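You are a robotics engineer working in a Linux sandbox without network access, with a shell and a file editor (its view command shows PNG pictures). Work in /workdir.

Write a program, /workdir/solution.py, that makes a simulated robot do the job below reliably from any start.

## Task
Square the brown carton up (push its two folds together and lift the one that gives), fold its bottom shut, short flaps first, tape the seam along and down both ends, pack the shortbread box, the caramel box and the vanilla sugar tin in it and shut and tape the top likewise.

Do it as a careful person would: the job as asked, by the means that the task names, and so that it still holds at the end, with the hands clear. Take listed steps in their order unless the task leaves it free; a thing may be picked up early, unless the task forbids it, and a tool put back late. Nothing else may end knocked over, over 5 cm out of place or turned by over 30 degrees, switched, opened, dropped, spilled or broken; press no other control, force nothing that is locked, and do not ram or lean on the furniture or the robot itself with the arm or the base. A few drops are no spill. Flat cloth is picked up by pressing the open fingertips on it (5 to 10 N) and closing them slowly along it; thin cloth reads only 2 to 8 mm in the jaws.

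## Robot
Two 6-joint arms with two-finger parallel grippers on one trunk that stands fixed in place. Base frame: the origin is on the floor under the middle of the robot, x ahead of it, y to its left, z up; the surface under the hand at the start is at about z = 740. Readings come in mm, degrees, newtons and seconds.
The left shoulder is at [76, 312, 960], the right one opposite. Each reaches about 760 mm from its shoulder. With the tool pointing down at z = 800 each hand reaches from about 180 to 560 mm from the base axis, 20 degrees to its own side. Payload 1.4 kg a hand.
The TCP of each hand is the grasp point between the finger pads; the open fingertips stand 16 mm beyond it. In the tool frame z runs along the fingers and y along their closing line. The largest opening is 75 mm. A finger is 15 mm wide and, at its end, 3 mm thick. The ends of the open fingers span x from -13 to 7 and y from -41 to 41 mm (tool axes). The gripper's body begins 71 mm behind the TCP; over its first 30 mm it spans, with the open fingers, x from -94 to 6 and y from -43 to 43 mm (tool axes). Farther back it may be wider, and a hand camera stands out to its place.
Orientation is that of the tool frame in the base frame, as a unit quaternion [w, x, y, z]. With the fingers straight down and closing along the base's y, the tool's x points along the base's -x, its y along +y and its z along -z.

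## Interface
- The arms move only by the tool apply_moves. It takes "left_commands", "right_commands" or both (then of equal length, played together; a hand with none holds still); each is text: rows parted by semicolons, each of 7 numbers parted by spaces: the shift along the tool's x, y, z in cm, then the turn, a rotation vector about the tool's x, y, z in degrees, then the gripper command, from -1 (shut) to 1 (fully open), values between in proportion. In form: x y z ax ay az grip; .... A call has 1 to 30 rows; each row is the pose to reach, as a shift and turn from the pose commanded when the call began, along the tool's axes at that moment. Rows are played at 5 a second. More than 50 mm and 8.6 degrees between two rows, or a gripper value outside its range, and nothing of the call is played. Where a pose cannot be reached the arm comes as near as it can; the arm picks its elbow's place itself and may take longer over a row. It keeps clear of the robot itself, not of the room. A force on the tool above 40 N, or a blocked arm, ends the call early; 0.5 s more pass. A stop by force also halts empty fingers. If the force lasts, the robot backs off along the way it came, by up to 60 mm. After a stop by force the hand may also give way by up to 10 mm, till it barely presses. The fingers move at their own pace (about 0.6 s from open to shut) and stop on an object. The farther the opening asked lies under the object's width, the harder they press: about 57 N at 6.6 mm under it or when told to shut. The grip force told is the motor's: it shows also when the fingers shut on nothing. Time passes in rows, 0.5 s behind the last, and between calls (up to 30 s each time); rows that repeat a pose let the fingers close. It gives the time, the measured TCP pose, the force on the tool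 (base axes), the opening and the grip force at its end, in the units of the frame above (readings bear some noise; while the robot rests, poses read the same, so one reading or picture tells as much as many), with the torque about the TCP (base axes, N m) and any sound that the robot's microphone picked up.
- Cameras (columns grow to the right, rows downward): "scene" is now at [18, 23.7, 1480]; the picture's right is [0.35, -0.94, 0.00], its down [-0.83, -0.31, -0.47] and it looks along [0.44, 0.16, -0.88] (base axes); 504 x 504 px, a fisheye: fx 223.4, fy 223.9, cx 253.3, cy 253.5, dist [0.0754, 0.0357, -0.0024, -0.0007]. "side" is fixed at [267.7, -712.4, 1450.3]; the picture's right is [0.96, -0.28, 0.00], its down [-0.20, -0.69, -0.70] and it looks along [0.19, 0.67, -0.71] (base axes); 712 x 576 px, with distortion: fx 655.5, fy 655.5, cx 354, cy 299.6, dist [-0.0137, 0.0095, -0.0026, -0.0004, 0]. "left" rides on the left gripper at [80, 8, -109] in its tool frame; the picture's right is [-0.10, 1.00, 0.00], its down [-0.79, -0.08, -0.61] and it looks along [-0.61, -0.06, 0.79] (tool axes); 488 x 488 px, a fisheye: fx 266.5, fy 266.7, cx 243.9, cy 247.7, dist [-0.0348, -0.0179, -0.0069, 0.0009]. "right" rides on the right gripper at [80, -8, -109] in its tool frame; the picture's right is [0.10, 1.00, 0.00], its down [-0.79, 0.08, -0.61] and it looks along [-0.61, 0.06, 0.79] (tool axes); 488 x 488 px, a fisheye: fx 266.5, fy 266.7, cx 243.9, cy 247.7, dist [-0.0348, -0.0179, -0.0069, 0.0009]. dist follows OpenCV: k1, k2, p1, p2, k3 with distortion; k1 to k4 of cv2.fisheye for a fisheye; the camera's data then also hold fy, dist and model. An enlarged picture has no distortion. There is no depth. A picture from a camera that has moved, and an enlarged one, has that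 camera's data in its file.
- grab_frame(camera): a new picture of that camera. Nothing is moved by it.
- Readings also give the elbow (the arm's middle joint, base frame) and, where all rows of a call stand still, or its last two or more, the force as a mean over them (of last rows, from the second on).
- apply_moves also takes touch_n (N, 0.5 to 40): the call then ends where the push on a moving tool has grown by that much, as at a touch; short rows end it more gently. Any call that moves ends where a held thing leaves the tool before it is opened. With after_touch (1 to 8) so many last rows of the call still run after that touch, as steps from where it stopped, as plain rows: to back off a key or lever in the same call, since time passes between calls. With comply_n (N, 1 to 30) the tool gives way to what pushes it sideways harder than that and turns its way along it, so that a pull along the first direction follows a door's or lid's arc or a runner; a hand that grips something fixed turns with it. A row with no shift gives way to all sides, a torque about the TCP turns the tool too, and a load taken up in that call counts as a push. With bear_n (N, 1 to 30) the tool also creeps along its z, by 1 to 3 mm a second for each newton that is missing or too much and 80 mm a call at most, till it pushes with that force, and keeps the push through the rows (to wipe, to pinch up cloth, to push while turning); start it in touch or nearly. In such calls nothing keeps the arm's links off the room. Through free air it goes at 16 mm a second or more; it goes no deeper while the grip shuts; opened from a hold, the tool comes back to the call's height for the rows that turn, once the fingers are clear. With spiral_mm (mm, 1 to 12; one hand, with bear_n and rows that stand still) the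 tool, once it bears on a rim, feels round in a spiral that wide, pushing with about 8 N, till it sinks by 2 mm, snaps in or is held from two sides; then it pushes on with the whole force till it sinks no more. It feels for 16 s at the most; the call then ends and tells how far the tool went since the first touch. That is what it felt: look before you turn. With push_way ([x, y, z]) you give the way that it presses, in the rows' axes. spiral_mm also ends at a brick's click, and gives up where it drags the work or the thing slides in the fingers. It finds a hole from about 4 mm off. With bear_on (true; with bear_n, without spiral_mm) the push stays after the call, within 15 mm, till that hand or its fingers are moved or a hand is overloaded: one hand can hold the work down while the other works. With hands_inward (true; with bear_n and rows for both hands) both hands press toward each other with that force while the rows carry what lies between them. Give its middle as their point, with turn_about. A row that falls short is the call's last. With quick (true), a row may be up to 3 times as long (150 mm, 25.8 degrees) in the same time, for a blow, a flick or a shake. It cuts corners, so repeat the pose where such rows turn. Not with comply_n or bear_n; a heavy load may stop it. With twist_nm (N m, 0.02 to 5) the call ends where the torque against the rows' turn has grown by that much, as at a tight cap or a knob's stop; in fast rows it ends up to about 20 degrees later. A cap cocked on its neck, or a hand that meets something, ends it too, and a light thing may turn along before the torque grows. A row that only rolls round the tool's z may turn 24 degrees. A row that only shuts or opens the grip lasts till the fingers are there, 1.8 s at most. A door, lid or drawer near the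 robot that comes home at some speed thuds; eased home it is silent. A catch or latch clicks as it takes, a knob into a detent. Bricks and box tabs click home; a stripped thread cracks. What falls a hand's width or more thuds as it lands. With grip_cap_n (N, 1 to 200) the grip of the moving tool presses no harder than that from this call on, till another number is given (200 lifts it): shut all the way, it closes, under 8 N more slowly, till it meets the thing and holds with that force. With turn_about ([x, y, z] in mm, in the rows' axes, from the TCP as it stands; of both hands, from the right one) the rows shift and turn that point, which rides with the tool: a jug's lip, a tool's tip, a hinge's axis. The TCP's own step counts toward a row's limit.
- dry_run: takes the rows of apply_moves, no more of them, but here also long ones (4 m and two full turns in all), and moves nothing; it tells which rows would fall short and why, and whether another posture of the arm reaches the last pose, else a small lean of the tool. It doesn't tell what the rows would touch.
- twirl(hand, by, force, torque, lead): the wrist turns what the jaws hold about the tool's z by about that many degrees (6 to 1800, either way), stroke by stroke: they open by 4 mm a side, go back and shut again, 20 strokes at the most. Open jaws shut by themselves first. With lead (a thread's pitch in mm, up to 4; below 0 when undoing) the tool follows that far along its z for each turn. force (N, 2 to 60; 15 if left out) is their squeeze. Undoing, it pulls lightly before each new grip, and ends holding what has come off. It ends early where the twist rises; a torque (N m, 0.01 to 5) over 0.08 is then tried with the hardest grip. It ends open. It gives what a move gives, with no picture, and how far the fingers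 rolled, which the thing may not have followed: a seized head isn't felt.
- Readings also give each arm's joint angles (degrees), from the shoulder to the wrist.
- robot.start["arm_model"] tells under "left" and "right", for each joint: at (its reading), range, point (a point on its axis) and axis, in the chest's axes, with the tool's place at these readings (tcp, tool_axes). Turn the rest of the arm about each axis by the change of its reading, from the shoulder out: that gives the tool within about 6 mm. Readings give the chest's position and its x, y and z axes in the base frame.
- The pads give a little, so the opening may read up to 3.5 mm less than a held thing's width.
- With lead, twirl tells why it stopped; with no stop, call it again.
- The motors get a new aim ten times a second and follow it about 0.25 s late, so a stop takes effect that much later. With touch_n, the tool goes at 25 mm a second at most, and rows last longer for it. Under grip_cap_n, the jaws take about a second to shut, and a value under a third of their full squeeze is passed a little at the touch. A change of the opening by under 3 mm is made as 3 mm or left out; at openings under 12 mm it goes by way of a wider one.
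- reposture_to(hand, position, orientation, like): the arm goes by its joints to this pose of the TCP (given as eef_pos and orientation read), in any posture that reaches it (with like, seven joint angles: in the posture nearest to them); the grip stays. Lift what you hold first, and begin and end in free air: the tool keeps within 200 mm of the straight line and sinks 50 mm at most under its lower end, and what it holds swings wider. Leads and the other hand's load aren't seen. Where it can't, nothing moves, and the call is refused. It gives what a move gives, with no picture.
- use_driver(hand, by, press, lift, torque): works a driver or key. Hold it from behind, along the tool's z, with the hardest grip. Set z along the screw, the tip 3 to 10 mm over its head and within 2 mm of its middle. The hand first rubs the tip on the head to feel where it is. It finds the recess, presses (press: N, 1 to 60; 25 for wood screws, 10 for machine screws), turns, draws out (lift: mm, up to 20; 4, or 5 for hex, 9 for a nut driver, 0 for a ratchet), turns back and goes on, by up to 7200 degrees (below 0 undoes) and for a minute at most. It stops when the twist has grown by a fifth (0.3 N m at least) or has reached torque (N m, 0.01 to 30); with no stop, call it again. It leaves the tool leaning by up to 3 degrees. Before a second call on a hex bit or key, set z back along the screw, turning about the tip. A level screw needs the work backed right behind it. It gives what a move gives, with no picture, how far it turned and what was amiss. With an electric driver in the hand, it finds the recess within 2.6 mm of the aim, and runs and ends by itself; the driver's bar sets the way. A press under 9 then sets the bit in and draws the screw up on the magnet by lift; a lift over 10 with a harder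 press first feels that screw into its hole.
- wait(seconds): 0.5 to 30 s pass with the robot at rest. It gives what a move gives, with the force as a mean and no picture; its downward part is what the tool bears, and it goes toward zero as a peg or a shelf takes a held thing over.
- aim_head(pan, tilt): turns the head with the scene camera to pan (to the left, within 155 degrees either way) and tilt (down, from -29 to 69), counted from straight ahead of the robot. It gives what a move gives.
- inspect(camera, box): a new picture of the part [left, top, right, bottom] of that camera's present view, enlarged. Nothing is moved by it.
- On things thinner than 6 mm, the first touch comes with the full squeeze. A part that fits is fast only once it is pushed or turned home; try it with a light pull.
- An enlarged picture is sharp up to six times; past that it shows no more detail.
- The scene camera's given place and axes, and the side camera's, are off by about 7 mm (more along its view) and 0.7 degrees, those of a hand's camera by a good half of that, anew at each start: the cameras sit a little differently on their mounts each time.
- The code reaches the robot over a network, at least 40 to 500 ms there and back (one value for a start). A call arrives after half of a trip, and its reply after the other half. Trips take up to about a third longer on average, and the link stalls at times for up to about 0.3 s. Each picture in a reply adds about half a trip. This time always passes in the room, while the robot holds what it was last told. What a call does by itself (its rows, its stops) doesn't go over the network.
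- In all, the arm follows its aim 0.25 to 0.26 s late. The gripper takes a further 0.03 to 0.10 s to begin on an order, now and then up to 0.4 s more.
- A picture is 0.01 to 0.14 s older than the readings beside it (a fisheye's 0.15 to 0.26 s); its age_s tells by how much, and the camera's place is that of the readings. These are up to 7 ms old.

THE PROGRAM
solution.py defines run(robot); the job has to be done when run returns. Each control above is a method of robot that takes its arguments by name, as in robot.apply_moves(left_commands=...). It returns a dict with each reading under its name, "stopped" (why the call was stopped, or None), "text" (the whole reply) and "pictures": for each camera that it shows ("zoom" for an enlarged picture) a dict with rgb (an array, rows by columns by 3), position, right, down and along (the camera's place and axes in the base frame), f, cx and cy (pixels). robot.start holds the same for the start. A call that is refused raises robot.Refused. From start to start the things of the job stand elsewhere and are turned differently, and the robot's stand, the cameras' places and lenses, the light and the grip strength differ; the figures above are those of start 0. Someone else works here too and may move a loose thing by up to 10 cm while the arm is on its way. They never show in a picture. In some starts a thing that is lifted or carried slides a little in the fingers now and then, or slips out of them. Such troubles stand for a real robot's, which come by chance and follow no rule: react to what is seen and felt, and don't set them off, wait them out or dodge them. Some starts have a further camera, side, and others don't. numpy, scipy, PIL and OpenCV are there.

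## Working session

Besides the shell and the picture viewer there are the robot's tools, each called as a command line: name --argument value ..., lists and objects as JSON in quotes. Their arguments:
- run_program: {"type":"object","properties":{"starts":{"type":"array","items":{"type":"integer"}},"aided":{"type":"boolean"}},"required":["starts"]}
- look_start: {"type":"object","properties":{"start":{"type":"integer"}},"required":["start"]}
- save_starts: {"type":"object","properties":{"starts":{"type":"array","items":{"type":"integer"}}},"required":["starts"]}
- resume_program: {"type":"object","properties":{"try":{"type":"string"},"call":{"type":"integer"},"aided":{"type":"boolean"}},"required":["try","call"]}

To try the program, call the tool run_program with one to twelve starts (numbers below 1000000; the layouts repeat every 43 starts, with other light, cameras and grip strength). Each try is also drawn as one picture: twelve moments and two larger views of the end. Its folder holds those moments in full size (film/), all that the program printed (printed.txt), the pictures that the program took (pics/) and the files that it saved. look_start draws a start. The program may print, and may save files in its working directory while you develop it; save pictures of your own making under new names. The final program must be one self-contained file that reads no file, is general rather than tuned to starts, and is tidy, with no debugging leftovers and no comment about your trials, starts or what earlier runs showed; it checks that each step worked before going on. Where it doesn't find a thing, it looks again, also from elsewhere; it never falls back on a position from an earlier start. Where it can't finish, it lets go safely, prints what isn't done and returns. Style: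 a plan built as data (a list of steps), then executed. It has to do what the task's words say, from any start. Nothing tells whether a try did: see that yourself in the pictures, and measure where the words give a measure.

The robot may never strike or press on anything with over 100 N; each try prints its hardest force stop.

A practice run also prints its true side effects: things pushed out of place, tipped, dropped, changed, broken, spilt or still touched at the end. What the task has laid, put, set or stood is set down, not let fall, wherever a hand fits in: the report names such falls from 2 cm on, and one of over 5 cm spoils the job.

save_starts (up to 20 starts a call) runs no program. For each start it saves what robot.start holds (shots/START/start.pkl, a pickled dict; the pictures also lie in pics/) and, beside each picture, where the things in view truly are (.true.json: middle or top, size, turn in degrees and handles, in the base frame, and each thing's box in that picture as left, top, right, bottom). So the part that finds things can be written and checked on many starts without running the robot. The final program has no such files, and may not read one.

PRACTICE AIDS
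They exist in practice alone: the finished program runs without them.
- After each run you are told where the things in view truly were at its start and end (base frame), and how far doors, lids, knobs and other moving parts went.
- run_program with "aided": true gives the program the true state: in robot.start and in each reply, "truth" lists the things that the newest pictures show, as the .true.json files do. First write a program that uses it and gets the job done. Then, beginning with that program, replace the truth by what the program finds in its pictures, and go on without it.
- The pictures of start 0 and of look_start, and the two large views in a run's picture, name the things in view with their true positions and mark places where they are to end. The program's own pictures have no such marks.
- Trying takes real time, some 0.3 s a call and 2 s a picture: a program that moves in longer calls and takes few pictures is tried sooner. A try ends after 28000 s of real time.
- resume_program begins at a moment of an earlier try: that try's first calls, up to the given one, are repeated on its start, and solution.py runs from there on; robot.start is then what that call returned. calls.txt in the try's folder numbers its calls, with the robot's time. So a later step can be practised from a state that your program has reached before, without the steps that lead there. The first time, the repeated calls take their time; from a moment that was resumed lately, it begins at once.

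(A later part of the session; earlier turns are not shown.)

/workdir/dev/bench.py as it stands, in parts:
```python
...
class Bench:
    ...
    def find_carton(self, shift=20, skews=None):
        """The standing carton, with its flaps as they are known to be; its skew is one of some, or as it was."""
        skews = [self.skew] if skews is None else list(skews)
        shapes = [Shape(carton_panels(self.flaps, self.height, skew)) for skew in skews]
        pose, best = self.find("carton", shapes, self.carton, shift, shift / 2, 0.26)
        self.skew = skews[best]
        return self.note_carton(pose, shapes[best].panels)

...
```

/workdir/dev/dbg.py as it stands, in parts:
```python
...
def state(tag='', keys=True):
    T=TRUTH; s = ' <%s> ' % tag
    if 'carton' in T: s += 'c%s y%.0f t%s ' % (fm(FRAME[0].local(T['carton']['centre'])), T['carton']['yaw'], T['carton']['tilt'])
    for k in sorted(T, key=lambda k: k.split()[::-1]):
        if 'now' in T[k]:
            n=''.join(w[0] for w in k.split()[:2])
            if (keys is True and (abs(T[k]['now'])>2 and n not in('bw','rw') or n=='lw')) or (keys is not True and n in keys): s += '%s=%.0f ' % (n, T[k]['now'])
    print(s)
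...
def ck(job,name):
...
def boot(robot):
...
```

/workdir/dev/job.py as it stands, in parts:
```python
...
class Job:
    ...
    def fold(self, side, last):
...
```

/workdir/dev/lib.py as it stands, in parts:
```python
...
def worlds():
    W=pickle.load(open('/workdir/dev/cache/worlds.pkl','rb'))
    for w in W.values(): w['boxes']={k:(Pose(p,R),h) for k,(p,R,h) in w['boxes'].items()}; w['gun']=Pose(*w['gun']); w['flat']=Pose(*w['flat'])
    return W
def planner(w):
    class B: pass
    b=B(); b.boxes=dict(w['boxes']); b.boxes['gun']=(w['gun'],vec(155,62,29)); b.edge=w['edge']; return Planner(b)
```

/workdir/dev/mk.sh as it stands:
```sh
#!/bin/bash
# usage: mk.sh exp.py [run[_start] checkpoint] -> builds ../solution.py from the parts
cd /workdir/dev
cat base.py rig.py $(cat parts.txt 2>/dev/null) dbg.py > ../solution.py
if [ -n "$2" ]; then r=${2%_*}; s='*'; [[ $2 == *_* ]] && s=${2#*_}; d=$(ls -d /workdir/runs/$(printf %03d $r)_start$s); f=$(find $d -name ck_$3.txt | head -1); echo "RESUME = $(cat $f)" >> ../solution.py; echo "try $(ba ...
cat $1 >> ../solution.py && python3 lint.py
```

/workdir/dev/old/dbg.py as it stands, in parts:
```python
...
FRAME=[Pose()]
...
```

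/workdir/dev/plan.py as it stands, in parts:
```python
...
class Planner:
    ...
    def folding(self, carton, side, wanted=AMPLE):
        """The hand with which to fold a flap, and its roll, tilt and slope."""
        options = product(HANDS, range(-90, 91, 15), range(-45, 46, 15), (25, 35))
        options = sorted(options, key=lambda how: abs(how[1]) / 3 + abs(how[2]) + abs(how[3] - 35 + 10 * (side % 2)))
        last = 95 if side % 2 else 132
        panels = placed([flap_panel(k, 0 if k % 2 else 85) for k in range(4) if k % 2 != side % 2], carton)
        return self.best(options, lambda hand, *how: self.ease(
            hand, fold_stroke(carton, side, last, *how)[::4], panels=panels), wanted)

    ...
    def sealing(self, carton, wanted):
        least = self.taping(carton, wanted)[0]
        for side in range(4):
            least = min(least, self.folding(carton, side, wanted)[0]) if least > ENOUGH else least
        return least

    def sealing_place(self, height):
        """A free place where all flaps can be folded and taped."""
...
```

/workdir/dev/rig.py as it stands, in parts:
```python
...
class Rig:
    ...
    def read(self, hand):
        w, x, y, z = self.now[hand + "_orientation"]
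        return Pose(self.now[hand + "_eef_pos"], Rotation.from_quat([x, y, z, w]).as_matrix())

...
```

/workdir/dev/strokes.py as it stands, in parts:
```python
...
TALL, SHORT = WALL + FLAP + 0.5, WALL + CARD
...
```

```bash
cd /workdir/dev; cat see.py dbg.py e.py lib.py off.py t.py; ls ../runs | tail -20
```

```text
# ---------------------------------------------------------------- fitting shapes to pictures

def outline(corner, u, v, pitch=6.0):
    """Points along a rectangle's rim, each with its direction."""
    return np.vstack([line(corner, corner + u, pitch), line(corner + v, corner + u + v, pitch),
                      line(corner, corner + v, pitch), line(corner + u, corner + u + v, pitch)])


def line(a, b, pitch=6.0):
    a, b = vec(*a), vec(*b)
    n = max(2, int(np.linalg.norm(b - a) / pitch))
    return np.hstack([a + (np.arange(n)[:, None] + 0.5) / n * (b - a), np.tile(unit(b - a), (n, 1))])


def ring(centre, radius, pitch=5.0):
    t = np.arange(0, 2 * math.pi, pitch / radius)
    spokes = np.column_stack([np.cos(t), np.sin(t), 0 * t])
    return np.hstack([vec(*centre) + radius * spokes, np.cross(Z, spokes)])


def block(half, centre=(0, 0, 0)):
    """The six faces of a box, each as a corner and two sides."""
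    sides = np.diag(2.0 * vec(*half))
    low = vec(*centre) - half
    return [(low + far * sides[i], sides[i - 1], sides[i - 2]) for i in range(3) for far in (0, 1)]


def unhidden(points, eye, panels):
    """Which points an eye sees past opaque rectangles."""
    seen = np.ones(len(points), bool)
    for corner, u, v in panels:
        normal = unit(np.cross(u, v))
        own, far = (points - corner) @ normal, (eye - corner) @ normal
        hit = points + (eye - points) * (own / (own - far + 1e-9))[:, None] - corner
        a, b = hit @ u / (u @ u), hit @ v / (v @ v)
        seen &= ~((own * far < 0) & (np.abs(own) > 0.5) & (a > 0) & (a < 1) & (b > 0) & (b < 1))
    return seen


class Shape:
    """Edges to look for and the panels that may hide them, in the thing's own frame."""

    def __init__(self, panels=(), wire=None):
        self.panels = list(panels)
        wire = np.vstack([outline(*panel) for panel in self.panels]) if wire is None else wire
        self.wire = wire[np.unique(np.round(wire[:, :3] / 2), axis=0, return_index=True)[1]]

    def seen_from(self, eye):
        return self.wire[unhidden(self.wire[:, :3], eye, self.panels)]


def placed(panels, frame):
    return [(frame.at(corner), frame.R @ u, frame.R @ v) for corner, u, v in panels]


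class Edges:
    """How clearly a picture shows an edge of each direction at each pixel, from 0 to 1."""

    BINS = 16

    def __init__(self, view):
        self.view = view
        r, g, b = cv2.split(np.log(view.rgb.astype(np.float32) + 10))
        layers = [cv2.GaussianBlur((r + g + b) / 3, (0, 0), 0.9)]
        layers += [cv2.GaussianBlur(c, (0, 0), 1.2) for c in (1.5 * (r - g), 0.8 * (g - b))]
        du, dv = (np.stack([cv2.Sobel(c, cv2.CV_32F, *d) for c in layers]) for d in ((1, 0), (0, 1)))
        along = [np.linalg.norm(du * math.cos(t) + dv * math.sin(t), axis=0)
                 for t in np.arange(self.BINS) * math.pi / self.BINS]
        grain = np.median(along[0])
        self.sharp = []
        for k in range(self.BINS):
            edge = np.maximum(along[k - self.BINS // 2] - along[k] - 0.5 * grain, 0)
            edge = np.maximum(edge - 0.7 * cv2.GaussianBlur(edge, (0, 0), 3), 0)
            self.sharp.append(edge / (edge + 2.5 * grain))
        self.maps = {0: np.array(self.sharp)}

    def spread(self, pixels):
        if pixels not in self.maps:
            disc = cv2.getStructuringElement(cv2.MORPH_ELLIPSE, (2 * pixels + 1,) * 2)
            self.maps[pixels] = np.array([cv2.GaussianBlur(cv2.dilate(cv2.blur(m, (2, 2)), disc), (0, 0), pixels / 2)
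                                          for m in self.sharp])
        return self.maps[pixels]

    def at(self, points, directions, slack=0.0):
        """The mean strength of the edges at those points that can be seen, or within a slack of them."""
        view = self.view
        uv = view.project(points)
        d = view.project(points + directions) - uv
        bins = np.round(np.arctan2(d[..., 1], d[..., 0]) * self.BINS / math.pi) % self.BINS
        pixels = int(round(slack * view.f[0] / np.linalg.norm(points.reshape(-1, 3).mean(0) - view.pose.p)))
        strength = ndimage.map_coordinates(self.spread(pixels), [bins, uv[..., 1], uv[..., 0]], order=int(pixels < 2))
        clear = ndimage.map_coordinates(view.clear, [uv[..., 1], uv[..., 0]], order=0)
        return np.sum(strength * clear, -1) / np.maximum(np.sum(clear, -1), 0.4 * clear.shape[-1] + 1e-9)

    def score(self, wire, frames, slack=0.0):
        """The same for a wire that is put at each row of x, y, z and yaw."""
        scores = []
        for part in np.array_split(frames, 1 + len(frames) * len(wire) // 300000):
            R = Rotation.from_rotvec(np.radians(part[:, 3:]) * Z).as_matrix().transpose(0, 2, 1)
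            scores.append(self.at(wire[:, :3] @ R + part[:, None, :3], wire[:, 3:] @ R, slack))
        return np.concatenate(scores)


def lattice(shift, shift_step, swing, swing_step):
    steps = [np.arange(-int(span / step + 0.5), int(span / step + 0.5) + 1) * step
             for span, step in ((shift, shift_step), (shift, shift_step), (0, 1), (swing, swing_step))]
    return np.stack(np.meshgrid(*steps), -1).reshape(-1, 4)


def fit(edges, shape, guess, shift, swing, step=6.0):
    """The level pose near a guess at which a shape's edges match a picture best, and how well."""
    def wire_at(row):
        return shape.seen_from(flat_pose(*row).local(edges.view.pose.p))

    per_mm = math.degrees(1 / np.percentile(np.linalg.norm(shape.wire[:, :2], axis=1), 80))
    rows = vec(*guess.p, guess.yaw) + lattice(shift, step, swing, step * per_mm)
    wire = wire_at(vec(*guess.p, guess.yaw))
    scores = edges.score(wire[::1 + len(wire) // 90], rows, 0.6 * step)
    results = []
    while len(results) < 6 and scores.max() > 0:
        row = rows[scores.argmax()]
        scores[np.max(np.abs(rows - row) / (1, 1, 1, per_mm), axis=1) < 2.1 * step] = 0
        for fine in (step / 2, step / 4, 0.6):
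            near = row + lattice(2 * fine, fine, 2 * fine * per_mm, fine * per_mm)
            found = edges.score(wire_at(row), near, 0.6 * fine * (fine > 2))
            row = near[found.argmax()]
        results.append((found.max(), flat_pose(*row)))
    return max(results, key=lambda result: result[0], default=(0.0, guess))


# ======================= dev only
np.set_printoptions(precision=1, suppress=True, linewidth=200)
TRUTH = {}; CALLS=[0]; FRAME=[Pose()]
def fm(v,n=0): return '('+' '.join('%.*f'%(n,x) for x in v)+')'
_call=Rig.call
def _counted(self,name,**a):
    r=_call(self,name,**a); CALLS[0]+=1
    for t in r.get('truth') or []: TRUTH[t['name'].replace('brown carton ', '').replace('brown ','')] = t
    if r.get('stopped') and 'touch_n' not in a: print('   !stop',CALLS[0],str(r['stopped'])[:70]); show(self,'',st=True)
    for l in r['text'].split('\n'):
        if any(w in l for w in ('out of reach','leant','slid','slip','left the')) or l.startswith('heard') and set(l[6:].replace(',',' ').split())-{'rip'}: print('   !',CALLS[0],l[:130])
    return r
Rig.call=_counted
def show(rig, tag='', hands=HANDS, st=False):
    s = '%-7s' % (tag,); F=FRAME[0]
    for h in hands:
        p = rig.pose(h)
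        s += ' %s%s F%s' % (h[0].upper(), fm(F.local(p.at(0,0,16))), fm(rig.force(h)@F.R))
        if 0.3<rig.opening(h)<74: s+=' o%.1f'%rig.opening(h)
    print(s, end='' if st else '\n')
    if st: state('',keys=st)
def state(tag='', keys=True):
    T=TRUTH; s = ' <%s> ' % tag
    if 'carton' in T: s += 'c%s y%.0f t%s ' % (fm(FRAME[0].local(T['carton']['centre'])), T['carton']['yaw'], T['carton']['tilt'])
    for k in sorted(T, key=lambda k: k.split()[::-1]):
        if 'now' in T[k]:
            n=''.join(w[0] for w in k.split()[:2])
            if (keys is True and (abs(T[k]['now'])>2 and n not in('bw','rw') or n=='lw')) or (keys is not True and n in keys): s += '%s=%.0f ' % (n, T[k]['now'])
    print(s)
def ctruth():
    """middle of the walls; x toward the left wall, y toward the back wall"""
    g=lambda n:vec(*TRUTH[n]['centre'])
    l,r=g('left wall'),g('right wall'); c=(l+r)/2; x=unit(l-r); y=g('back wall')-g('carton'); y=unit(y-x*(x@y))
    return Pose(c,np.column_stack([x,y,np.cross(x,y)]))
def gtruth():
    g=TRUTH['red tape gun']; c=vec(*g['centre']); h=vec(*g['handles'][0])-c
    return flat_pose(*c, math.degrees(math.atan2(-h[1],-h[0]))-10.4)
SIDE=[None]
def side(rig,point,size):
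    if SIDE[0] is None:
        try: SIDE[0]=View(rig.call('grab_frame',camera='side')['pictures']['side'])
        except Exception: SIDE[0]=False
    v=SIDE[0]
    if not v: return
    uv=v.project(np.array(point,float)); r=size/2*v.f[0]/np.linalg.norm(point-v.pose.p)
    rig.call('inspect',camera='side',box=[int(a) for a in (max(0,uv[0]-r*1.23),max(0,uv[1]-r),min(712,uv[0]+r*1.23),min(576,uv[1]+r))])
def ck(job,name):
    import pickle,base64,io,zlib
    rig=job.rig; keep=rig.robot,rig.now; rig.robot=rig.now=None
    if rig.head is not None: rig.head.rgb=None
    G=globals()
    class P(pickle.Pickler):
        def persistent_id(self,o): return o.__name__ if isinstance(o,type) and G.get(o.__name__) is o and o.__module__==__name__ else None
    b=io.BytesIO(); P(b).dump((CALLS[0],FRAME[0],job)); rig.robot,rig.now=keep
    open('ck_%s.txt'%name,'w').write("{'calls':%d,'data':%r}"%(CALLS[0],base64.b64encode(zlib.compress(b.getvalue())).decode())); print('ck',name,CALLS[0])
def boot(robot):
    import pickle,base64,io,zlib
    if 'RESUME' not in globals(): return Job(robot)
    G=globals()
    class U(pickle.Unpickler):
        def persistent_load(self,n): return G[n]
    CALLS[0],FRAME[0],old=U(io.BytesIO(zlib.decompress(base64.b64decode(RESUME['data'])))).load()
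    job=Job(robot)
    for new,o in ((job.rig,old.rig),(job.bench,old.bench),(job,old)):
        new.__dict__.update({k:v for k,v in o.__dict__.items() if k not in('rig','bench','robot','now')})
    return job
def struth(H):
    c=ctruth(); x=c.R[:,0]*(1 if c.R[1,0]>0 else -1)
    return flat_pose(*c.p[:2],740+H,math.degrees(math.atan2(x[1],x[0])))
_find=Bench.find; _fit=fit; SC=[]; QUIET=[False]
def fit(*a,**k):
    r=_fit(*a,**k); SC.append(r[0]); return r
def _f(self,name,shapes,guess,shift,swing,needed):
    SC.clear(); P,k=_find(self,name,shapes,guess,shift,swing,needed); T=None
    try:
        if name=='carton': T=struth(self.height)
        elif 'carton' in name:
            c=TRUTH['carton']; T=flat_pose(*c['centre'][:2],740,wrap(c['yaw']+90,180))
            if 'flat' in name: T=T.along(0,-75,0)
        elif name=='tape gun': T=gtruth()
        elif name in TRUTH: T=flat_pose(*TRUTH[name]['centre'],TRUTH[name]['yaw'])
    except KeyError: pass
    if not QUIET[0] or len(SC)>len(shapes): print('  see %s %s sc %.2f%s k%d'%(name[:9],fm([*P.p[:2],P.yaw]),max(SC[-len(shapes):]),' (retry %.2f)'%max(SC[:len(shapes)]) if len(SC)>len(shapes) else '',k), '' if T is None else 'err '+fm([*(P.p-T.p)[:2],wrap(P.yaw-T.yaw,180)],1))
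    return P,k
Bench.find=_f
def spy(cls,name):
    f=getattr(cls,name); depth=spy.depth
    def g(self,*a,**k):
        depth[0]+=1
        try: r=f(self,*a,**k)
        finally: depth[0]-=1
        if depth[0]==0 and not QUIET[0]: print('  plan',name,str(('%.0f'%r[0],r[1]) if isinstance(r,tuple) else r).replace(' | z 0.00 0.00 1.00',''))
        return r
    setattr(cls,name,g)
spy.depth=[0]
for n in('folding','taping','sealing_place','overturning','clamping','raising','shifting'): spy(Planner,n)
def tip_angle():
    c=ctruth(); return c
def cstate(tag=''):
    c=ctruth(); x=c.R[:,0]; f=cross(x,Z); print('   <%s> mid%s head %.0f roll %.0f ang %.0f lw %.0f'%(tag,fm(c.p),math.degrees(math.atan2(x[1],x[0])),math.degrees(math.asin(x[2])),math.degrees(math.atan2(c.R[:,1]@f,c.R[2,1])),TRUTH['left wall']['now']))
def run(robot):
    job=boot(robot); rig,b=job.rig,job.bench; QUIET[0]=True
    C=b.find_carton(); FRAME[0]=C
    for side,how in ((0,('right',0,-15,22)),(2,('right',0,15,15))):
        C=b.find_carton(60); FRAME[0]=C
        hand,*how=how; rig.set_jaws(0,hand); keys=fold_stroke(C,side,130,*how)
        rig.travel(hand,keys[0].pose)
        for k in keys[1:]:
            rig.go(hand,k,step=7); rig.look(); print(fm(C.local(k.pose.at(0,0,16))),end=' '); show(rig,'',[hand],st=True)
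        rig.go(hand, *poses_of(keys[6:2:-1]), keys[3].pose.moved(45 * Z), step=12); b.aside(hand); b.flaps[side]=45
from off import *
import time
DEBUG={}
for f in ['rig.py']+open('/workdir/dev/parts.txt').read().split(): exec(compile(open('/workdir/dev/'+f).read(),f,'exec'))
def calibrated(s):
    D=data(s); x,p,R=pickle.load(open('/workdir/dev/cache/cal%d.pkl'%s,'rb')); fix=Pose(p,R); D['bias']={'left':Bias('left',x[:20]),'right':Bias('right',x[20:40])}
    def V(d): v=View(d); v.pose=fix*v.pose; return v
    D['scene']=V(D['scene']); D['survey']=[V(v) for v in D['survey']]; D['close']={k:V(v) for k,v in D['close'].items()}
    H=[]
    for h,d,p,R in D['hands']: v=View(d); v.pose=D['bias'][h].camera(Pose(p,R),v.pose); H.append((h,v))
    D['hands']=H; return D
def gunT(D):
    g=D['truth']['red tape gun']; c=vec(*g['centre']); h=vec(*g['handles'][0])-c
    return flat_pose(*c, math.degrees(math.atan2(-h[1],-h[0]))-10.4)
def cartonT(D):
    c=D['truth']['carton']; return flat_pose(c['centre'][0], c['centre'][1], 740, wrap(c['yaw'] + 90, 180))
def draw(v,shape,P,im=None,c=(0,255,0)):
    im=im or Image.fromarray(v.rgb); d=ImageDraw.Draw(im)
    for u in v.project(P.at(shape.seen_from(P.local(v.pose.p))[:,:3])): d.point(tuple(u+.5),fill=c)
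    return im
def worlds():
    W=pickle.load(open('/workdir/dev/cache/worlds.pkl','rb'))
    for w in W.values(): w['boxes']={k:(Pose(p,R),h) for k,(p,R,h) in w['boxes'].items()}; w['gun']=Pose(*w['gun']); w['flat']=Pose(*w['flat'])
    return W
def planner(w):
    class B: pass
    b=B(); b.boxes=dict(w['boxes']); b.boxes['gun']=(w['gun'],vec(155,62,29)); b.edge=w['edge']; return Planner(b)
import json,glob,os,sys
from base import *
from PIL import Image, ImageDraw
np.set_printoptions(precision=1,suppress=True,linewidth=200)
def rundir(n): return glob.glob('/workdir/runs/%03d_*'%n)[0]
def load(path):
    d=json.load(open(path[:-4]+'.json')); d['rgb']=np.array(Image.open(path).convert('RGB')); return View(d)
def pic(n,k,cam='*'): return load(glob.glob(rundir(n)+'/pics/%03d_%s.png'%(k,cam))[0])
def rect(v,frame,xs,ys,scale=2,grid=20):
    """rectify on frame's xy plane; image right=+x, down=+y"""
    gx,gy=np.meshgrid(np.arange(xs[0],xs[1],1/scale),np.arange(ys[0],ys[1],1/scale))
    im=Image.fromarray(v.sample(frame.at(np.stack([gx,gy,0*gx],-1))))
    d=ImageDraw.Draw(im,'RGBA')
    if grid:
        for x in range(int(math.ceil(xs[0]/grid))*grid,int(xs[1]),grid):
            d.line([((x-xs[0])*scale,0),((x-xs[0])*scale,im.height)],fill=(0,255,255,160 if x==0 else 60)); d.text(((x-xs[0])*scale+2,0),str(x),fill=(255,255,0))
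        for y in range(int(math.ceil(ys[0]/grid))*grid,int(ys[1]),grid):
            d.line([(0,(y-ys[0])*scale),(im.width,(y-ys[0])*scale)],fill=(0,255,255,160 if y==0 else 60)); d.text((0,(y-ys[0])*scale+1),str(y),fill=(255,255,0))
    return im
def sheet(ims,cols=3,out='/tmp/a.png'):
    ims=[Image.fromarray(i) if isinstance(i,np.ndarray) else i for i in ims]
    w=max(i.width for i in ims); h=max(i.height for i in ims)
    W=Image.new('RGB',(w*min(cols,len(ims)),h*((len(ims)+cols-1)//cols)))
    for k,i in enumerate(ims): W.paste(i,(w*(k%cols),h*(k//cols)))
    W.save(out)
import pickle
STARTS=[0,1,2,4,5,6,7,9,13,14,16]
def data(s): return pickle.load(open('/workdir/runs/054_start%d/cal.pkl'%s,'rb'))
from lib import *
W=worlds()
for s,w in W.items():
    P=planner(w); goal=P.sealing_place(TALL); flat=w['flat']; t=time.time()
    f=P.flat_place(flat); t=time.time()-t
    e,(shift,*how)=P.overturning(f,45)
    tube=f.along(0,-shift,0)
    e2,(place,*r)=P.raising(tube,TALL,goal)
    print(s,(f.p-flat.p)[:2],'%.0f %.0fs'%(f.yaw-flat.yaw,t),'sq %.0f ov %.0f'%(P.squeezing(f)[0],e),tube.p[:2],'%.0f'%tube.yaw,'e%.0f off%.0f/%.0f %s'%(e2,*goal.gap(place),r),sep=' | ')
054_start7
054_start9
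055_start2
056_start13
056_start2
057_start2
058_start2
059_start2
060_start2
061_start2
062_start2
063_start2
064_start2
065_start0
065_start2
066_start0
067_start0
068_start0
069_start0
070_start0
```

```bash
cd /workdir/dev; python3 - <<'E'
s=open('plan.py').read()
s=s.replace("range(-45, 46, 15), (25, 35))","range(-45, 46, 15), (22, 17))").replace("abs(how[1]) / 3 + abs(how[2]) + abs(how[3] - 35 + 10 * (side % 2)))","abs(how[1]) / 3 + abs(how[2]) + abs(how[3] - 22))")
open('plan.py','w').write(s)
E
cat > t2.py <<'E'
from lib import *
W=worlds()
for s,w in W.items():
    P=planner(w); t=time.time(); goal=P.sealing_place(TALL); t=time.time()-t; g2=P.sealing_place(SHORT)
    print(s,goal.p[:2],'%.0f %.1fs'%(goal.yaw,t),[('%.0f'%e,)+h for e,h in (P.folding(goal,k) for k in range(4))],g2.p[:2],'%.0f'%g2.yaw,'%.0f'%P.sealing(g2,15))
E
python3 t2.py
cat > e.py <<'E'
def run(robot):
    job=boot(robot); rig,b=job.rig,job.bench
    C=b.find_carton(); FRAME[0]=C
    for side,last in ((0,132),(2,132),(1,95),(3,95)):
        print('rest',job.fold(side,last),b.skew); state('after')
    ck(job,'folded')
E
./mk.sh e.py 68 stood
```

```text
0 [ 420. -170.] 115 0.3s [('15', 'right', 0, -15, 22), ('15', 'left', 0, 45, 22), ('15', 'right', -15, 15, 22), ('15', 'right', 75, 0, 22)] [ 420. -170.] 115 14
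1 [ 420. -170.] 115 0.3s [('15', 'right', 0, -15, 22), ('15', 'left', 0, 45, 22), ('15', 'right', -15, 15, 22), ('15', 'right', 75, 0, 22)] [ 420. -170.] 115 14
2 [ 420. -170.] 115 0.3s [('15', 'right', 0, -15, 22), ('15', 'left', 0, 45, 22), ('15', 'right', -15, 15, 22), ('15', 'right', 75, 0, 22)] [ 420. -170.] 115 14
4 [ 440. -170.] 115 0.5s [('15', 'right', 0, -15, 22), ('15', 'left', 0, 45, 22), ('15', 'right', -15, 15, 22), ('15', 'right', 75, 0, 22)] [ 440. -170.] 115 15
5 [ 440. -170.] 115 0.5s [('15', 'right', 0, -15, 22), ('15', 'left', 0, 45, 22), ('15', 'right', -15, 15, 22), ('15', 'right', 75, 0, 22)] [ 440. -170.] 115 15
6 [ 440. -170.] 115 0.5s [('15', 'right', 0, -15, 22), ('15', 'left', 0, 45, 22), ('15', 'right', -15, 15, 22), ('15', 'right', 75, 0, 22)] [ 440. -170.] 115 15
7 [ 420. -170.] 115 0.3s [('15', 'right', 0, -15, 22), ('15', 'left', 0, 45, 22), ('15', 'right', -15, 15, 22), ('15', 'right', 75, 0, 22)] [ 420. -170.] 115 14
9 [ 340. -230.] 105 13.7s [('15', 'right', 0, -15, 22), ('15', 'left', 0, 45, 22), ('15', 'right', -15, 15, 22), ('15', 'right', -75, 0, 22)] [ 400. -270.] 105 11
13 [ 440. -170.] 115 0.5s [('15', 'right', 0, -15, 22), ('15', 'left', 0, 45, 22), ('15', 'right', -15, 15, 22), ('15', 'right', 75, 0, 22)] [ 440. -170.] 115 15
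14 [ 400. -130.] 115 1.8s [('15', 'right', 0, -15, 22), ('15', 'left', 15, 30, 22), ('15', 'right', 0, 15, 22), ('15', 'right', -75, 0, 22)] [ 420. -130.] 115 14
16 [ 440. -170.] 115 0.5s [('15', 'right', 0, -15, 22), ('15', 'left', 0, 45, 22), ('15', 'right', -15, 15, 22), ('15', 'right', 75, 0, 22)] [ 440. -170.] 115 15
try 068_start0 call 132
built
```

resume_program --try "068_start0" --call 132 --aided true

```text
start 0: the program crashed; ended at 459 s after 32 calls; force stops 0; side effects: parcel back bottom is still touched; picture: runs/071_start0/film.png
truly, at the start (base frame, mm): brown carton middle [430.0, -99.0, 742.0], turned -92.0 degrees; shortbread box middle [607.0, 149.0, 769.0], turned 58.0 degrees; brown carton inside top [385.0, -97.0, 818.0], turned -92.0 degrees; caramel box middle [517.0, 203.0, 766.0], turned 62.0 degrees; vanilla sugar tin middle [431.0, 266.0, 768.0], turned 66.0 degrees; brown carton front bottom flap middle [341.0, -95.0, 742.0], turned to 0.0 degrees (shut 90.0, open 0.0); brown carton left bottom flap middle [346.0, -60.0, 748.0], turned to 0.0 degrees (shut 90.0, open 0.0); brown carton back bottom flap middle [334.0, -245.0, 751.0], turned to 0.0 degrees (shut 90.0, open 0.0); brown carton left wall middle [431.0, -64.0, 748.0], turned to 2.0 degrees (shut 90.0, open 0.0); brown carton right bottom flap middle [337.0, -280.0, 744.0], turned to -0.0 degrees (shut 90.0, open 0.0); brown carton back wall middle [423.0, -249.0, 751.0], turned to 178.0 degrees (shut 90.0, open 0.0); brown carton right wall middle [421.0, -284.0, 744.0], turned to 2.0 degrees (shut 90.0, open 0.0); brown carton left top flap middle [516.0, -67.0, 748.0], turned to 0.0 degrees (shut 90.0, open 0.0); brown carton front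 top flap middle [518.0, -103.0, 742.0], turned to 0.0 degrees (shut 90.0, open 0.0); brown carton back top flap middle [512.0, -252.0, 751.0], turned to 0.0 degrees (shut 90.0, open 0.0); brown carton right top flap middle [506.0, -287.0, 744.0], turned to -0.0 degrees (shut 90.0, open 0.0)
truly, at the end (base frame, mm): brown carton middle [329.0, -166.0, 866.0], turned -70.0 degrees; shortbread box middle [607.0, 149.0, 769.0], turned 58.0 degrees; brown carton inside top [402.0, -140.0, 911.0], turned -70.0 degrees; caramel box middle [517.0, 203.0, 766.0], turned 62.0 degrees; vanilla sugar tin middle [431.0, 266.0, 768.0], turned 66.0 degrees; brown carton back bottom flap middle [472.0, -112.0, 955.0], turned to 1.3 degrees (shut 90.0, open 0.0); brown carton right bottom flap middle [426.0, -208.0, 914.0], turned to 89.3 degrees (shut 90.0, open 0.0); brown carton front bottom flap middle [357.0, -156.0, 942.0], turned to 49.0 degrees (shut 90.0, open 0.0); brown carton back wall middle [473.0, -111.0, 866.0], turned to 89.1 degrees (shut 90.0, open 0.0); brown carton left bottom flap middle [377.0, -69.0, 916.0], turned to 86.0 degrees (shut 90.0, open 0.0); brown carton right wall middle [440.0, -244.0, 866.0], turned to 90.9 degrees (shut 90.0, open 0.0); brown carton left wall middle [363.0, -33.0, 866.0], turned to 90.9 degrees (shut 90.0, open 0.0); brown carton back top flap middle [473.0, -111.0, 778.0], turned to 0.1 degrees (shut 90.0, open 0.0); brown carton right top flap middle [439.0, -244.0, 782.0], turned to 0.0 degrees (shut 90.0, open 0.0); brown carton left top flap middle [363.0, -33.0, 782.0], turned to 0.0 degrees (shut 90.0, open 0.0); brown carton front top flap middle [330.0, -166.0, 778.0], turned to 1.3 degrees (shut 90.0, open 0.0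)
truly, parts that move: brown carton front bottom flap turns from 90 (shut) to 0 (open) degrees: 0 at the start, -1.5 to 90.3 on the way, 49 at the end; brown carton left bottom flap turns from 90 (shut) to 0 (open) degrees: 0 at the start, 0 to 141.3 on the way, 86 at the end; brown carton back bottom flap turns from 90 (shut) to 0 (open) degrees: 0 at the start, -7.4 to 1.3 on the way, 1.3 at the end; brown carton left wall turns from 90 (shut) to 0 (open) degrees: 2 at the start, 2 to 92.4 on the way, 90.9 at the end; brown carton right bottom flap turns from 90 (shut) to 0 (open) degrees: -0 at the start, -0 to 147.3 on the way, 89.3 at the end; brown carton back wall turns from 90 (shut) to 0 (open) degrees: 178 at the start, 87.6 to 178 on the way, 89.1 at the end; brown carton right wall turns from 90 (shut) to 0 (open) degrees: 2 at the start, 2 to 92.4 on the way, 90.9 at the end; brown carton left top flap turns from 90 (shut) to 0 (open) degrees: 0 at the start, 0 to 0 on the way, 0 at the end
  see carton (421 -162 116) sc 0.35 k0 
  see carton (420 -162 116) sc 0.35 k0 
  plan folding ('15', ('right', 0, -15, 22))
  see carton (420 -162 116) sc 0.32 k0 err (0.5 0.8 -0.3)
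 <bent> c(0 82 -50) y-68 t90 bb=-7 lb=141 lw=87 
  see carton (413 -147 113) sc 0.35 k2 err (0.2 1.2 0.5)
rest 84 86.0
 <after> c(24 77 -50) y-68 t90 bb=-7 lb=85 lw=87 
  see carton (413 -147 112) sc 0.35 k0 err (0.2 1.2 0.1)
  plan folding ('15', ('right', 0, 15, 22))
  see carton (413 -147 112) sc 0.32 k0 err (0.2 1.2 0.1)
 <bent> c(38 75 -50) y-68 t90 bb=-7 lb=94 rb=144 lw=88 
  see carton (407 -136 113) sc 0.34 k2 err (0.1 1.2 0.3)
rest 111 86.0
 <after> c(36 78 -50) y-67 t90 bb=-7 lb=81 rb=99 lw=87 
  see carton (407 -136 114) sc 0.37 k0 err (0.1 1.2 0.5)
  plan folding ('15', ('left', 0, 45, 22))
  see carton (407 -136 114) sc 0.37 k0 err (0.1 1.2 0.5)
 <bent> c(31 69 -50) y-69 t90 bb=-7 fb=90 lb=90 rb=90 bt=2 lw=92 
  see carton (417 -131 111) sc 0.35 k1 err (-0.3 1.9 -0.2)
rest 48 90
 <after> c(33 67 -50) y-69 t90 bb=-7 fb=50 lb=86 rb=89 lw=91 
  see carton (417 -131 111) sc 0.35 k0 err (-0.3 1.9 -0.2)
  plan folding ('15', ('right', -75, 0, 22))
  see carton (417 -131 111) sc 0.34 k0 err (-0.3 1.9 -0.2)
   !stop 164 stopped in row 30 (right hand): the arm was blocked (hand on something
        L(550 -128 67) F(0 -0 0) R(-1 -71 80) F(0 0 1) <> c(37 84 -50) y-70 t90 fb=49 lb=86 rb=89 lw=91 
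Traceback (most recent call last):
  File "solution.py", line 1776, in run
    print('rest',job.fold(side,last),b.skew); state('after')
                 ~~~~~~~~^^^^^^^^^^^
  File "solution.py", line 1660, in fold
    rig.go(hand, *keys[1:], step=7)
    ~~~~~~^^^^^^^^^^^^^^^^^^^^^^^^^
  File "solution.py", line 462, in go
    return self.move({hand: way}, **options)
           ~~~~~~~~~^^^^^^^^^^^^^^^^^^^^^^^^
  File "solution.py", line 458, in move
    raise Trouble("a move was stopped: %s" % stopped)
<run_path>.Trouble: a move was stopped: stopped in row 30 (right hand): the arm was blocked (hand on something outside); the commanded pose is now the measured one
```

```bash
cd /workdir/dev; cat sheet.py | head -30; ls ../runs/071_start0 ../runs/071_start0/film; tail -5 ../runs/071_start0/calls.txt | cut -c1-300
```

```text
#!/usr/bin/env python3
"""sheet.py [run|last] [first] [count] [cols] [width] : contact sheet of a run's pictures -> /tmp/a.png ; prints printed.txt with -p"""
import sys,glob,os
from PIL import Image, ImageDraw
a=sys.argv[1:]
run=sorted(glob.glob('/workdir/runs/*'),key=lambda p:int(os.path.basename(p).split('_')[0]))[-1] if not a or a[0]=='last' else glob.glob('/workdir/runs/%03d_start%s'%(int(a[0].split('_')[0]),(a[0].split('_')+['*'])[1]))[0]
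files=[f for f in sorted(glob.glob(run+'/pics/*.png')) if not os.path.basename(f).startswith('000_')]
files=[f for f in files if not os.environ.get('Z') or 'zoom' in f]
sel=a[1] if len(a)>1 else ':'
if ':' in sel:
    lo,hi=sel.split(':'); files=files[int(lo) if lo else None:int(hi) if hi else None]
else:
    files=[f for n in sel.split(',') for f in files if int(os.path.basename(f).split('_')[0])==int(n)]
cols=int(a[2]) if len(a)>2 else 3
w=int(a[3]) if len(a)>3 else 520
ims=[Image.open(f).convert('RGB') for f in files]
h=max(int(w*i.height/i.width) for i in ims)
W=Image.new('RGB',(w*min(cols,len(ims)),h*((len(ims)+cols-1)//cols)))
for k,(f,i) in enumerate(zip(files,ims)):
    i=i.resize((w,int(w*i.height/i.width)),Image.LANCZOS); ImageDraw.Draw(i).text((3,3),os.path.basename(f),fill=(255,255,0))
    W.paste(i,(w*(k%cols),h*(k//cols)))
W.save('/tmp/a.png'); print(run,len(ims),W.size)
../runs/071_start0:
calls.txt
film
film.png
pics
printed.txt
solution.py

../runs/071_start0/film:
00_317s.png
01_336s.png
02_336s.png
03_358s.png
04_382s.png
05_382s.png
06_403s.png
07_403s.png
08_431s.png
09_459s.png
10_459s.png
11_459s.png
160 443.5 s inspect
161 444.5 s inspect
162 451.5 s apply_moves
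163 451.6 s inspect
164 459.1 s apply_moves
```

View /workdir/runs/071_start0/film.png

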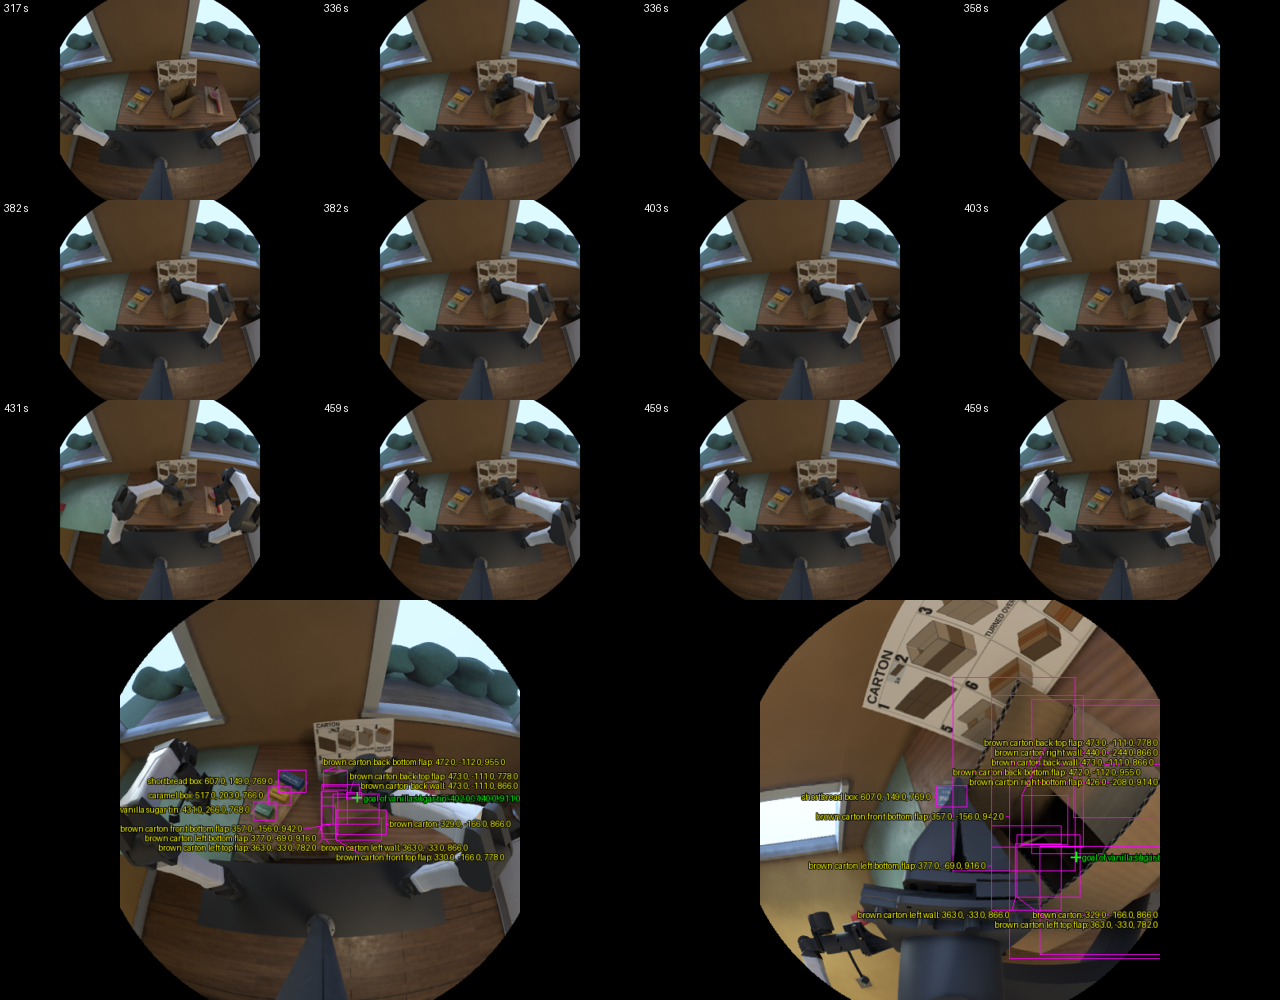

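```bash
cd /workdir; for n in 039 050; do echo "#### $n"; awk '/^def run/{f=1} f' runs/${n}_start14/solution.py; echo; cat runs/${n}_start14/printed.txt | cut -c1-220 | head -50; done
```

```text
#### 039
def run(robot):
    rig,W=boot(robot); S=W['S']; rig.boxes['carton']=(S.moved(-50*Z),vec(112,79,110))
    def nip(S,h,out,f=0):
        n=S.R[:,0]*SIGN[h]; R=turn(Y,-15)@turn(np.cross(Z,n),60)@aim(-Z,n)
        return arc(h,S,(SIGN[h],0),112,0,-100,R,f,out=out)
    S2=flat_pose(440,-110,916.5,112)
    print([round(margin(h,nip(s,h,0))) for s in (S,S2) for h in HANDS])
    for h in HANDS: rig.travel(h,nip(S,h,30))
    rig.move(**{h:nip(S,h,-3,4) for h in HANDS},step=8)
    rig.move(**{h:[nip(S.blend(S2,t),h,-3,4) for t in (.25,.5,.75,1)] for h in HANDS},step=10)
    rig.move(**{h:nip(S2,h,30) for h in HANDS},step=8)
    rig.boxes['carton']=(S2.moved(-50*Z),vec(112,79,110))
    rig.travel('left',Pose((300,260,1000),DOWN))
    rig.travel('right',Pose((250,-520,950),DOWN))
    rig.look('scene'); S=struth(rig); print(S,S.yaw); state(rig)
    P=flat_pose(395,-393,778,1); G=ggrip(15,-55,False)
    rig.grip(55,'right',rows=1)
    rig.travel('right',(P*G).moved(80*Z))
    rig.go('right',P*G,step=15); rig.grip(0,'right',rows=5)
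    P2=P.turned(Z,55,P.at(43,6,0)).moved(vec(-10,-15,0))
    rig.go('right',[(P.blend(P2,t)*G).moved(30*Z) for t in (0,.5,1)]+[P2*G],step=12)
    rig.grip(55,'right'); rig.go('right',(P2*G).moved(80*Z)); rig.look('scene')
    P=gun_truth(rig); G=ggrip(15,-48); print(P,P.yaw,margin('right',P*G))
    rig.boxes['gun']=(P,vec(155,62,29))
    rig.travel('right',(P*G).moved(70*Z)); del rig.boxes['gun']
    rig.go('right',P*G,step=15); rig.grip(0,'right',rows=5); print(gun_err(rig,G))
    rig.carried['right']=gun_balls(G)
    rig.go('right',gcmd(P.moved(80*Z),G),step=15); print(gun_err(rig,G))
    rig.travel('right',gcmd(gunat(S,-160,-45,85),G)); rig.look('scene'); gshow(rig,S,G,'pre'); state(rig)
    ck(rig,'gun',dict(S=S,G=G,P=P))
    zoom(rig,'side',S.at(-100,0,0),400)

[29, 30, 32, 0]
[358.5 -125.5 916.5 | x -0.35 0.94 0.00 | z 0.00 0.00 1.00] 110.70611239741494
 <> c(285 -150 866) y-69 t90 bb=47 fb=47 lb=89 rb=89 rt=2 lw=87 
[411.0 -430.0 778.0 | x 0.54 0.84 0.00 | z 0.00 0.00 1.00] 57.35097634278764 36.235666419751894
gun dc(2 7 -1) dh(2 3 -3) tilt 2
gun dc(-0 6 -3) dh(0 3 -5) tilt 3
pre    roller(-161 1 -45) g85 F(-0 -2 -4) dc(10 -1 -1) dh(10 -2 -13) t82
 <> c(285 -150 866) y-69 t90 bb=47 fb=47 lb=89 rb=89 rt=2 lw=87 
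ck gun 118
#### 050
def run(robot):
    rig,W=boot(robot); S,G=W['S'],W['G']; rig.carried['right']=gun_balls(G); e=S.R[:,0]
    rig.look('scene'); S=struth(rig); rig.boxes['carton']=(S.moved(-80*Z),vec(112,79,95)); W['S']=S
    def go(s,z,g,fz=0,fx=0,**k):
        rig.go('right',gcmd(gunat(S,s,z,g),G,-fz*Z+fx*e),**k); gshow(rig,S,G,'%d,%d'%(s,z))
    go(140,-42,45,step=5)
    for g in (60,70,78,86,94,102):
        G=regrip(rig,G)
        go(141,-40,g,step=5)
        if 'snap' in rig.now['text']: break
    W['G']=G
    state(rig); zoom(rig,'left',S.at(110,0,-30),220)
    go(190,-30,g-20); go(200,60,70); go(-100,120,90)
    zoom(rig,'left',S.at(110,0,-30),220); zoom(rig,'side',S.at(100,0,0),200); state(rig)
    ck(rig,'cut',W)

140,-42 roller(139 2 -43) g45 F(0 -1 -4) dc(0 3 0) dh(-0 3 2) t89 room 4
141,-40 roller(142 0 -38) g60 F(1 -1 -4) dc(2 4 -0) dh(1 4 -1) t89 room 29
141,-40 roller(142 -1 -39) g70 F(2 0 -4) dc(1 3 1) dh(0 3 1) t89 room 52
141,-40 roller(143 -1 -38) g78 F(2 -0 -3) dc(2 1 1) dh(1 3 -1) t89 room 71
141,-40 roller(148 -4 -32) g87 F(0 -1 -2) dc(1 2 0) dh(-0 2 -0) t90 room 92
141,-40 roller(153 -8 -25) g96 F(0 0 -4) dc(1 3 0) dh(0 2 0) t91 room 118
141,-40 roller(153 -9 -19) g104 F(2 -2 -2) dc(0 3 -0) dh(-1 4 -1) t92 room 147
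 <> c(-5 77 -50) y-68 t90 bb=90 fb=90 lb=90 rb=90 lw=87 
190,-30 roller(190 2 -30) g82 F(-1 1 -6) dc(-2 -2 -2) dh(-2 -3 -1) t91 room 50
200,60 roller(200 1 60) g70 F(-2 1 -6) dc(-4 -7 -3) dh(-4 -9 -0) t90 [heard: snap] room 18
-100,120 roller(-104 -1 118) g89 F(-0 1 -5) dc(1 -14 -2) dh(-0 -5 -3) t89 room 176
 <> c(-5 77 -50) y-68 t90 bb=90 fb=90 lb=90 rb=90 lw=87 
ck cut 171
```

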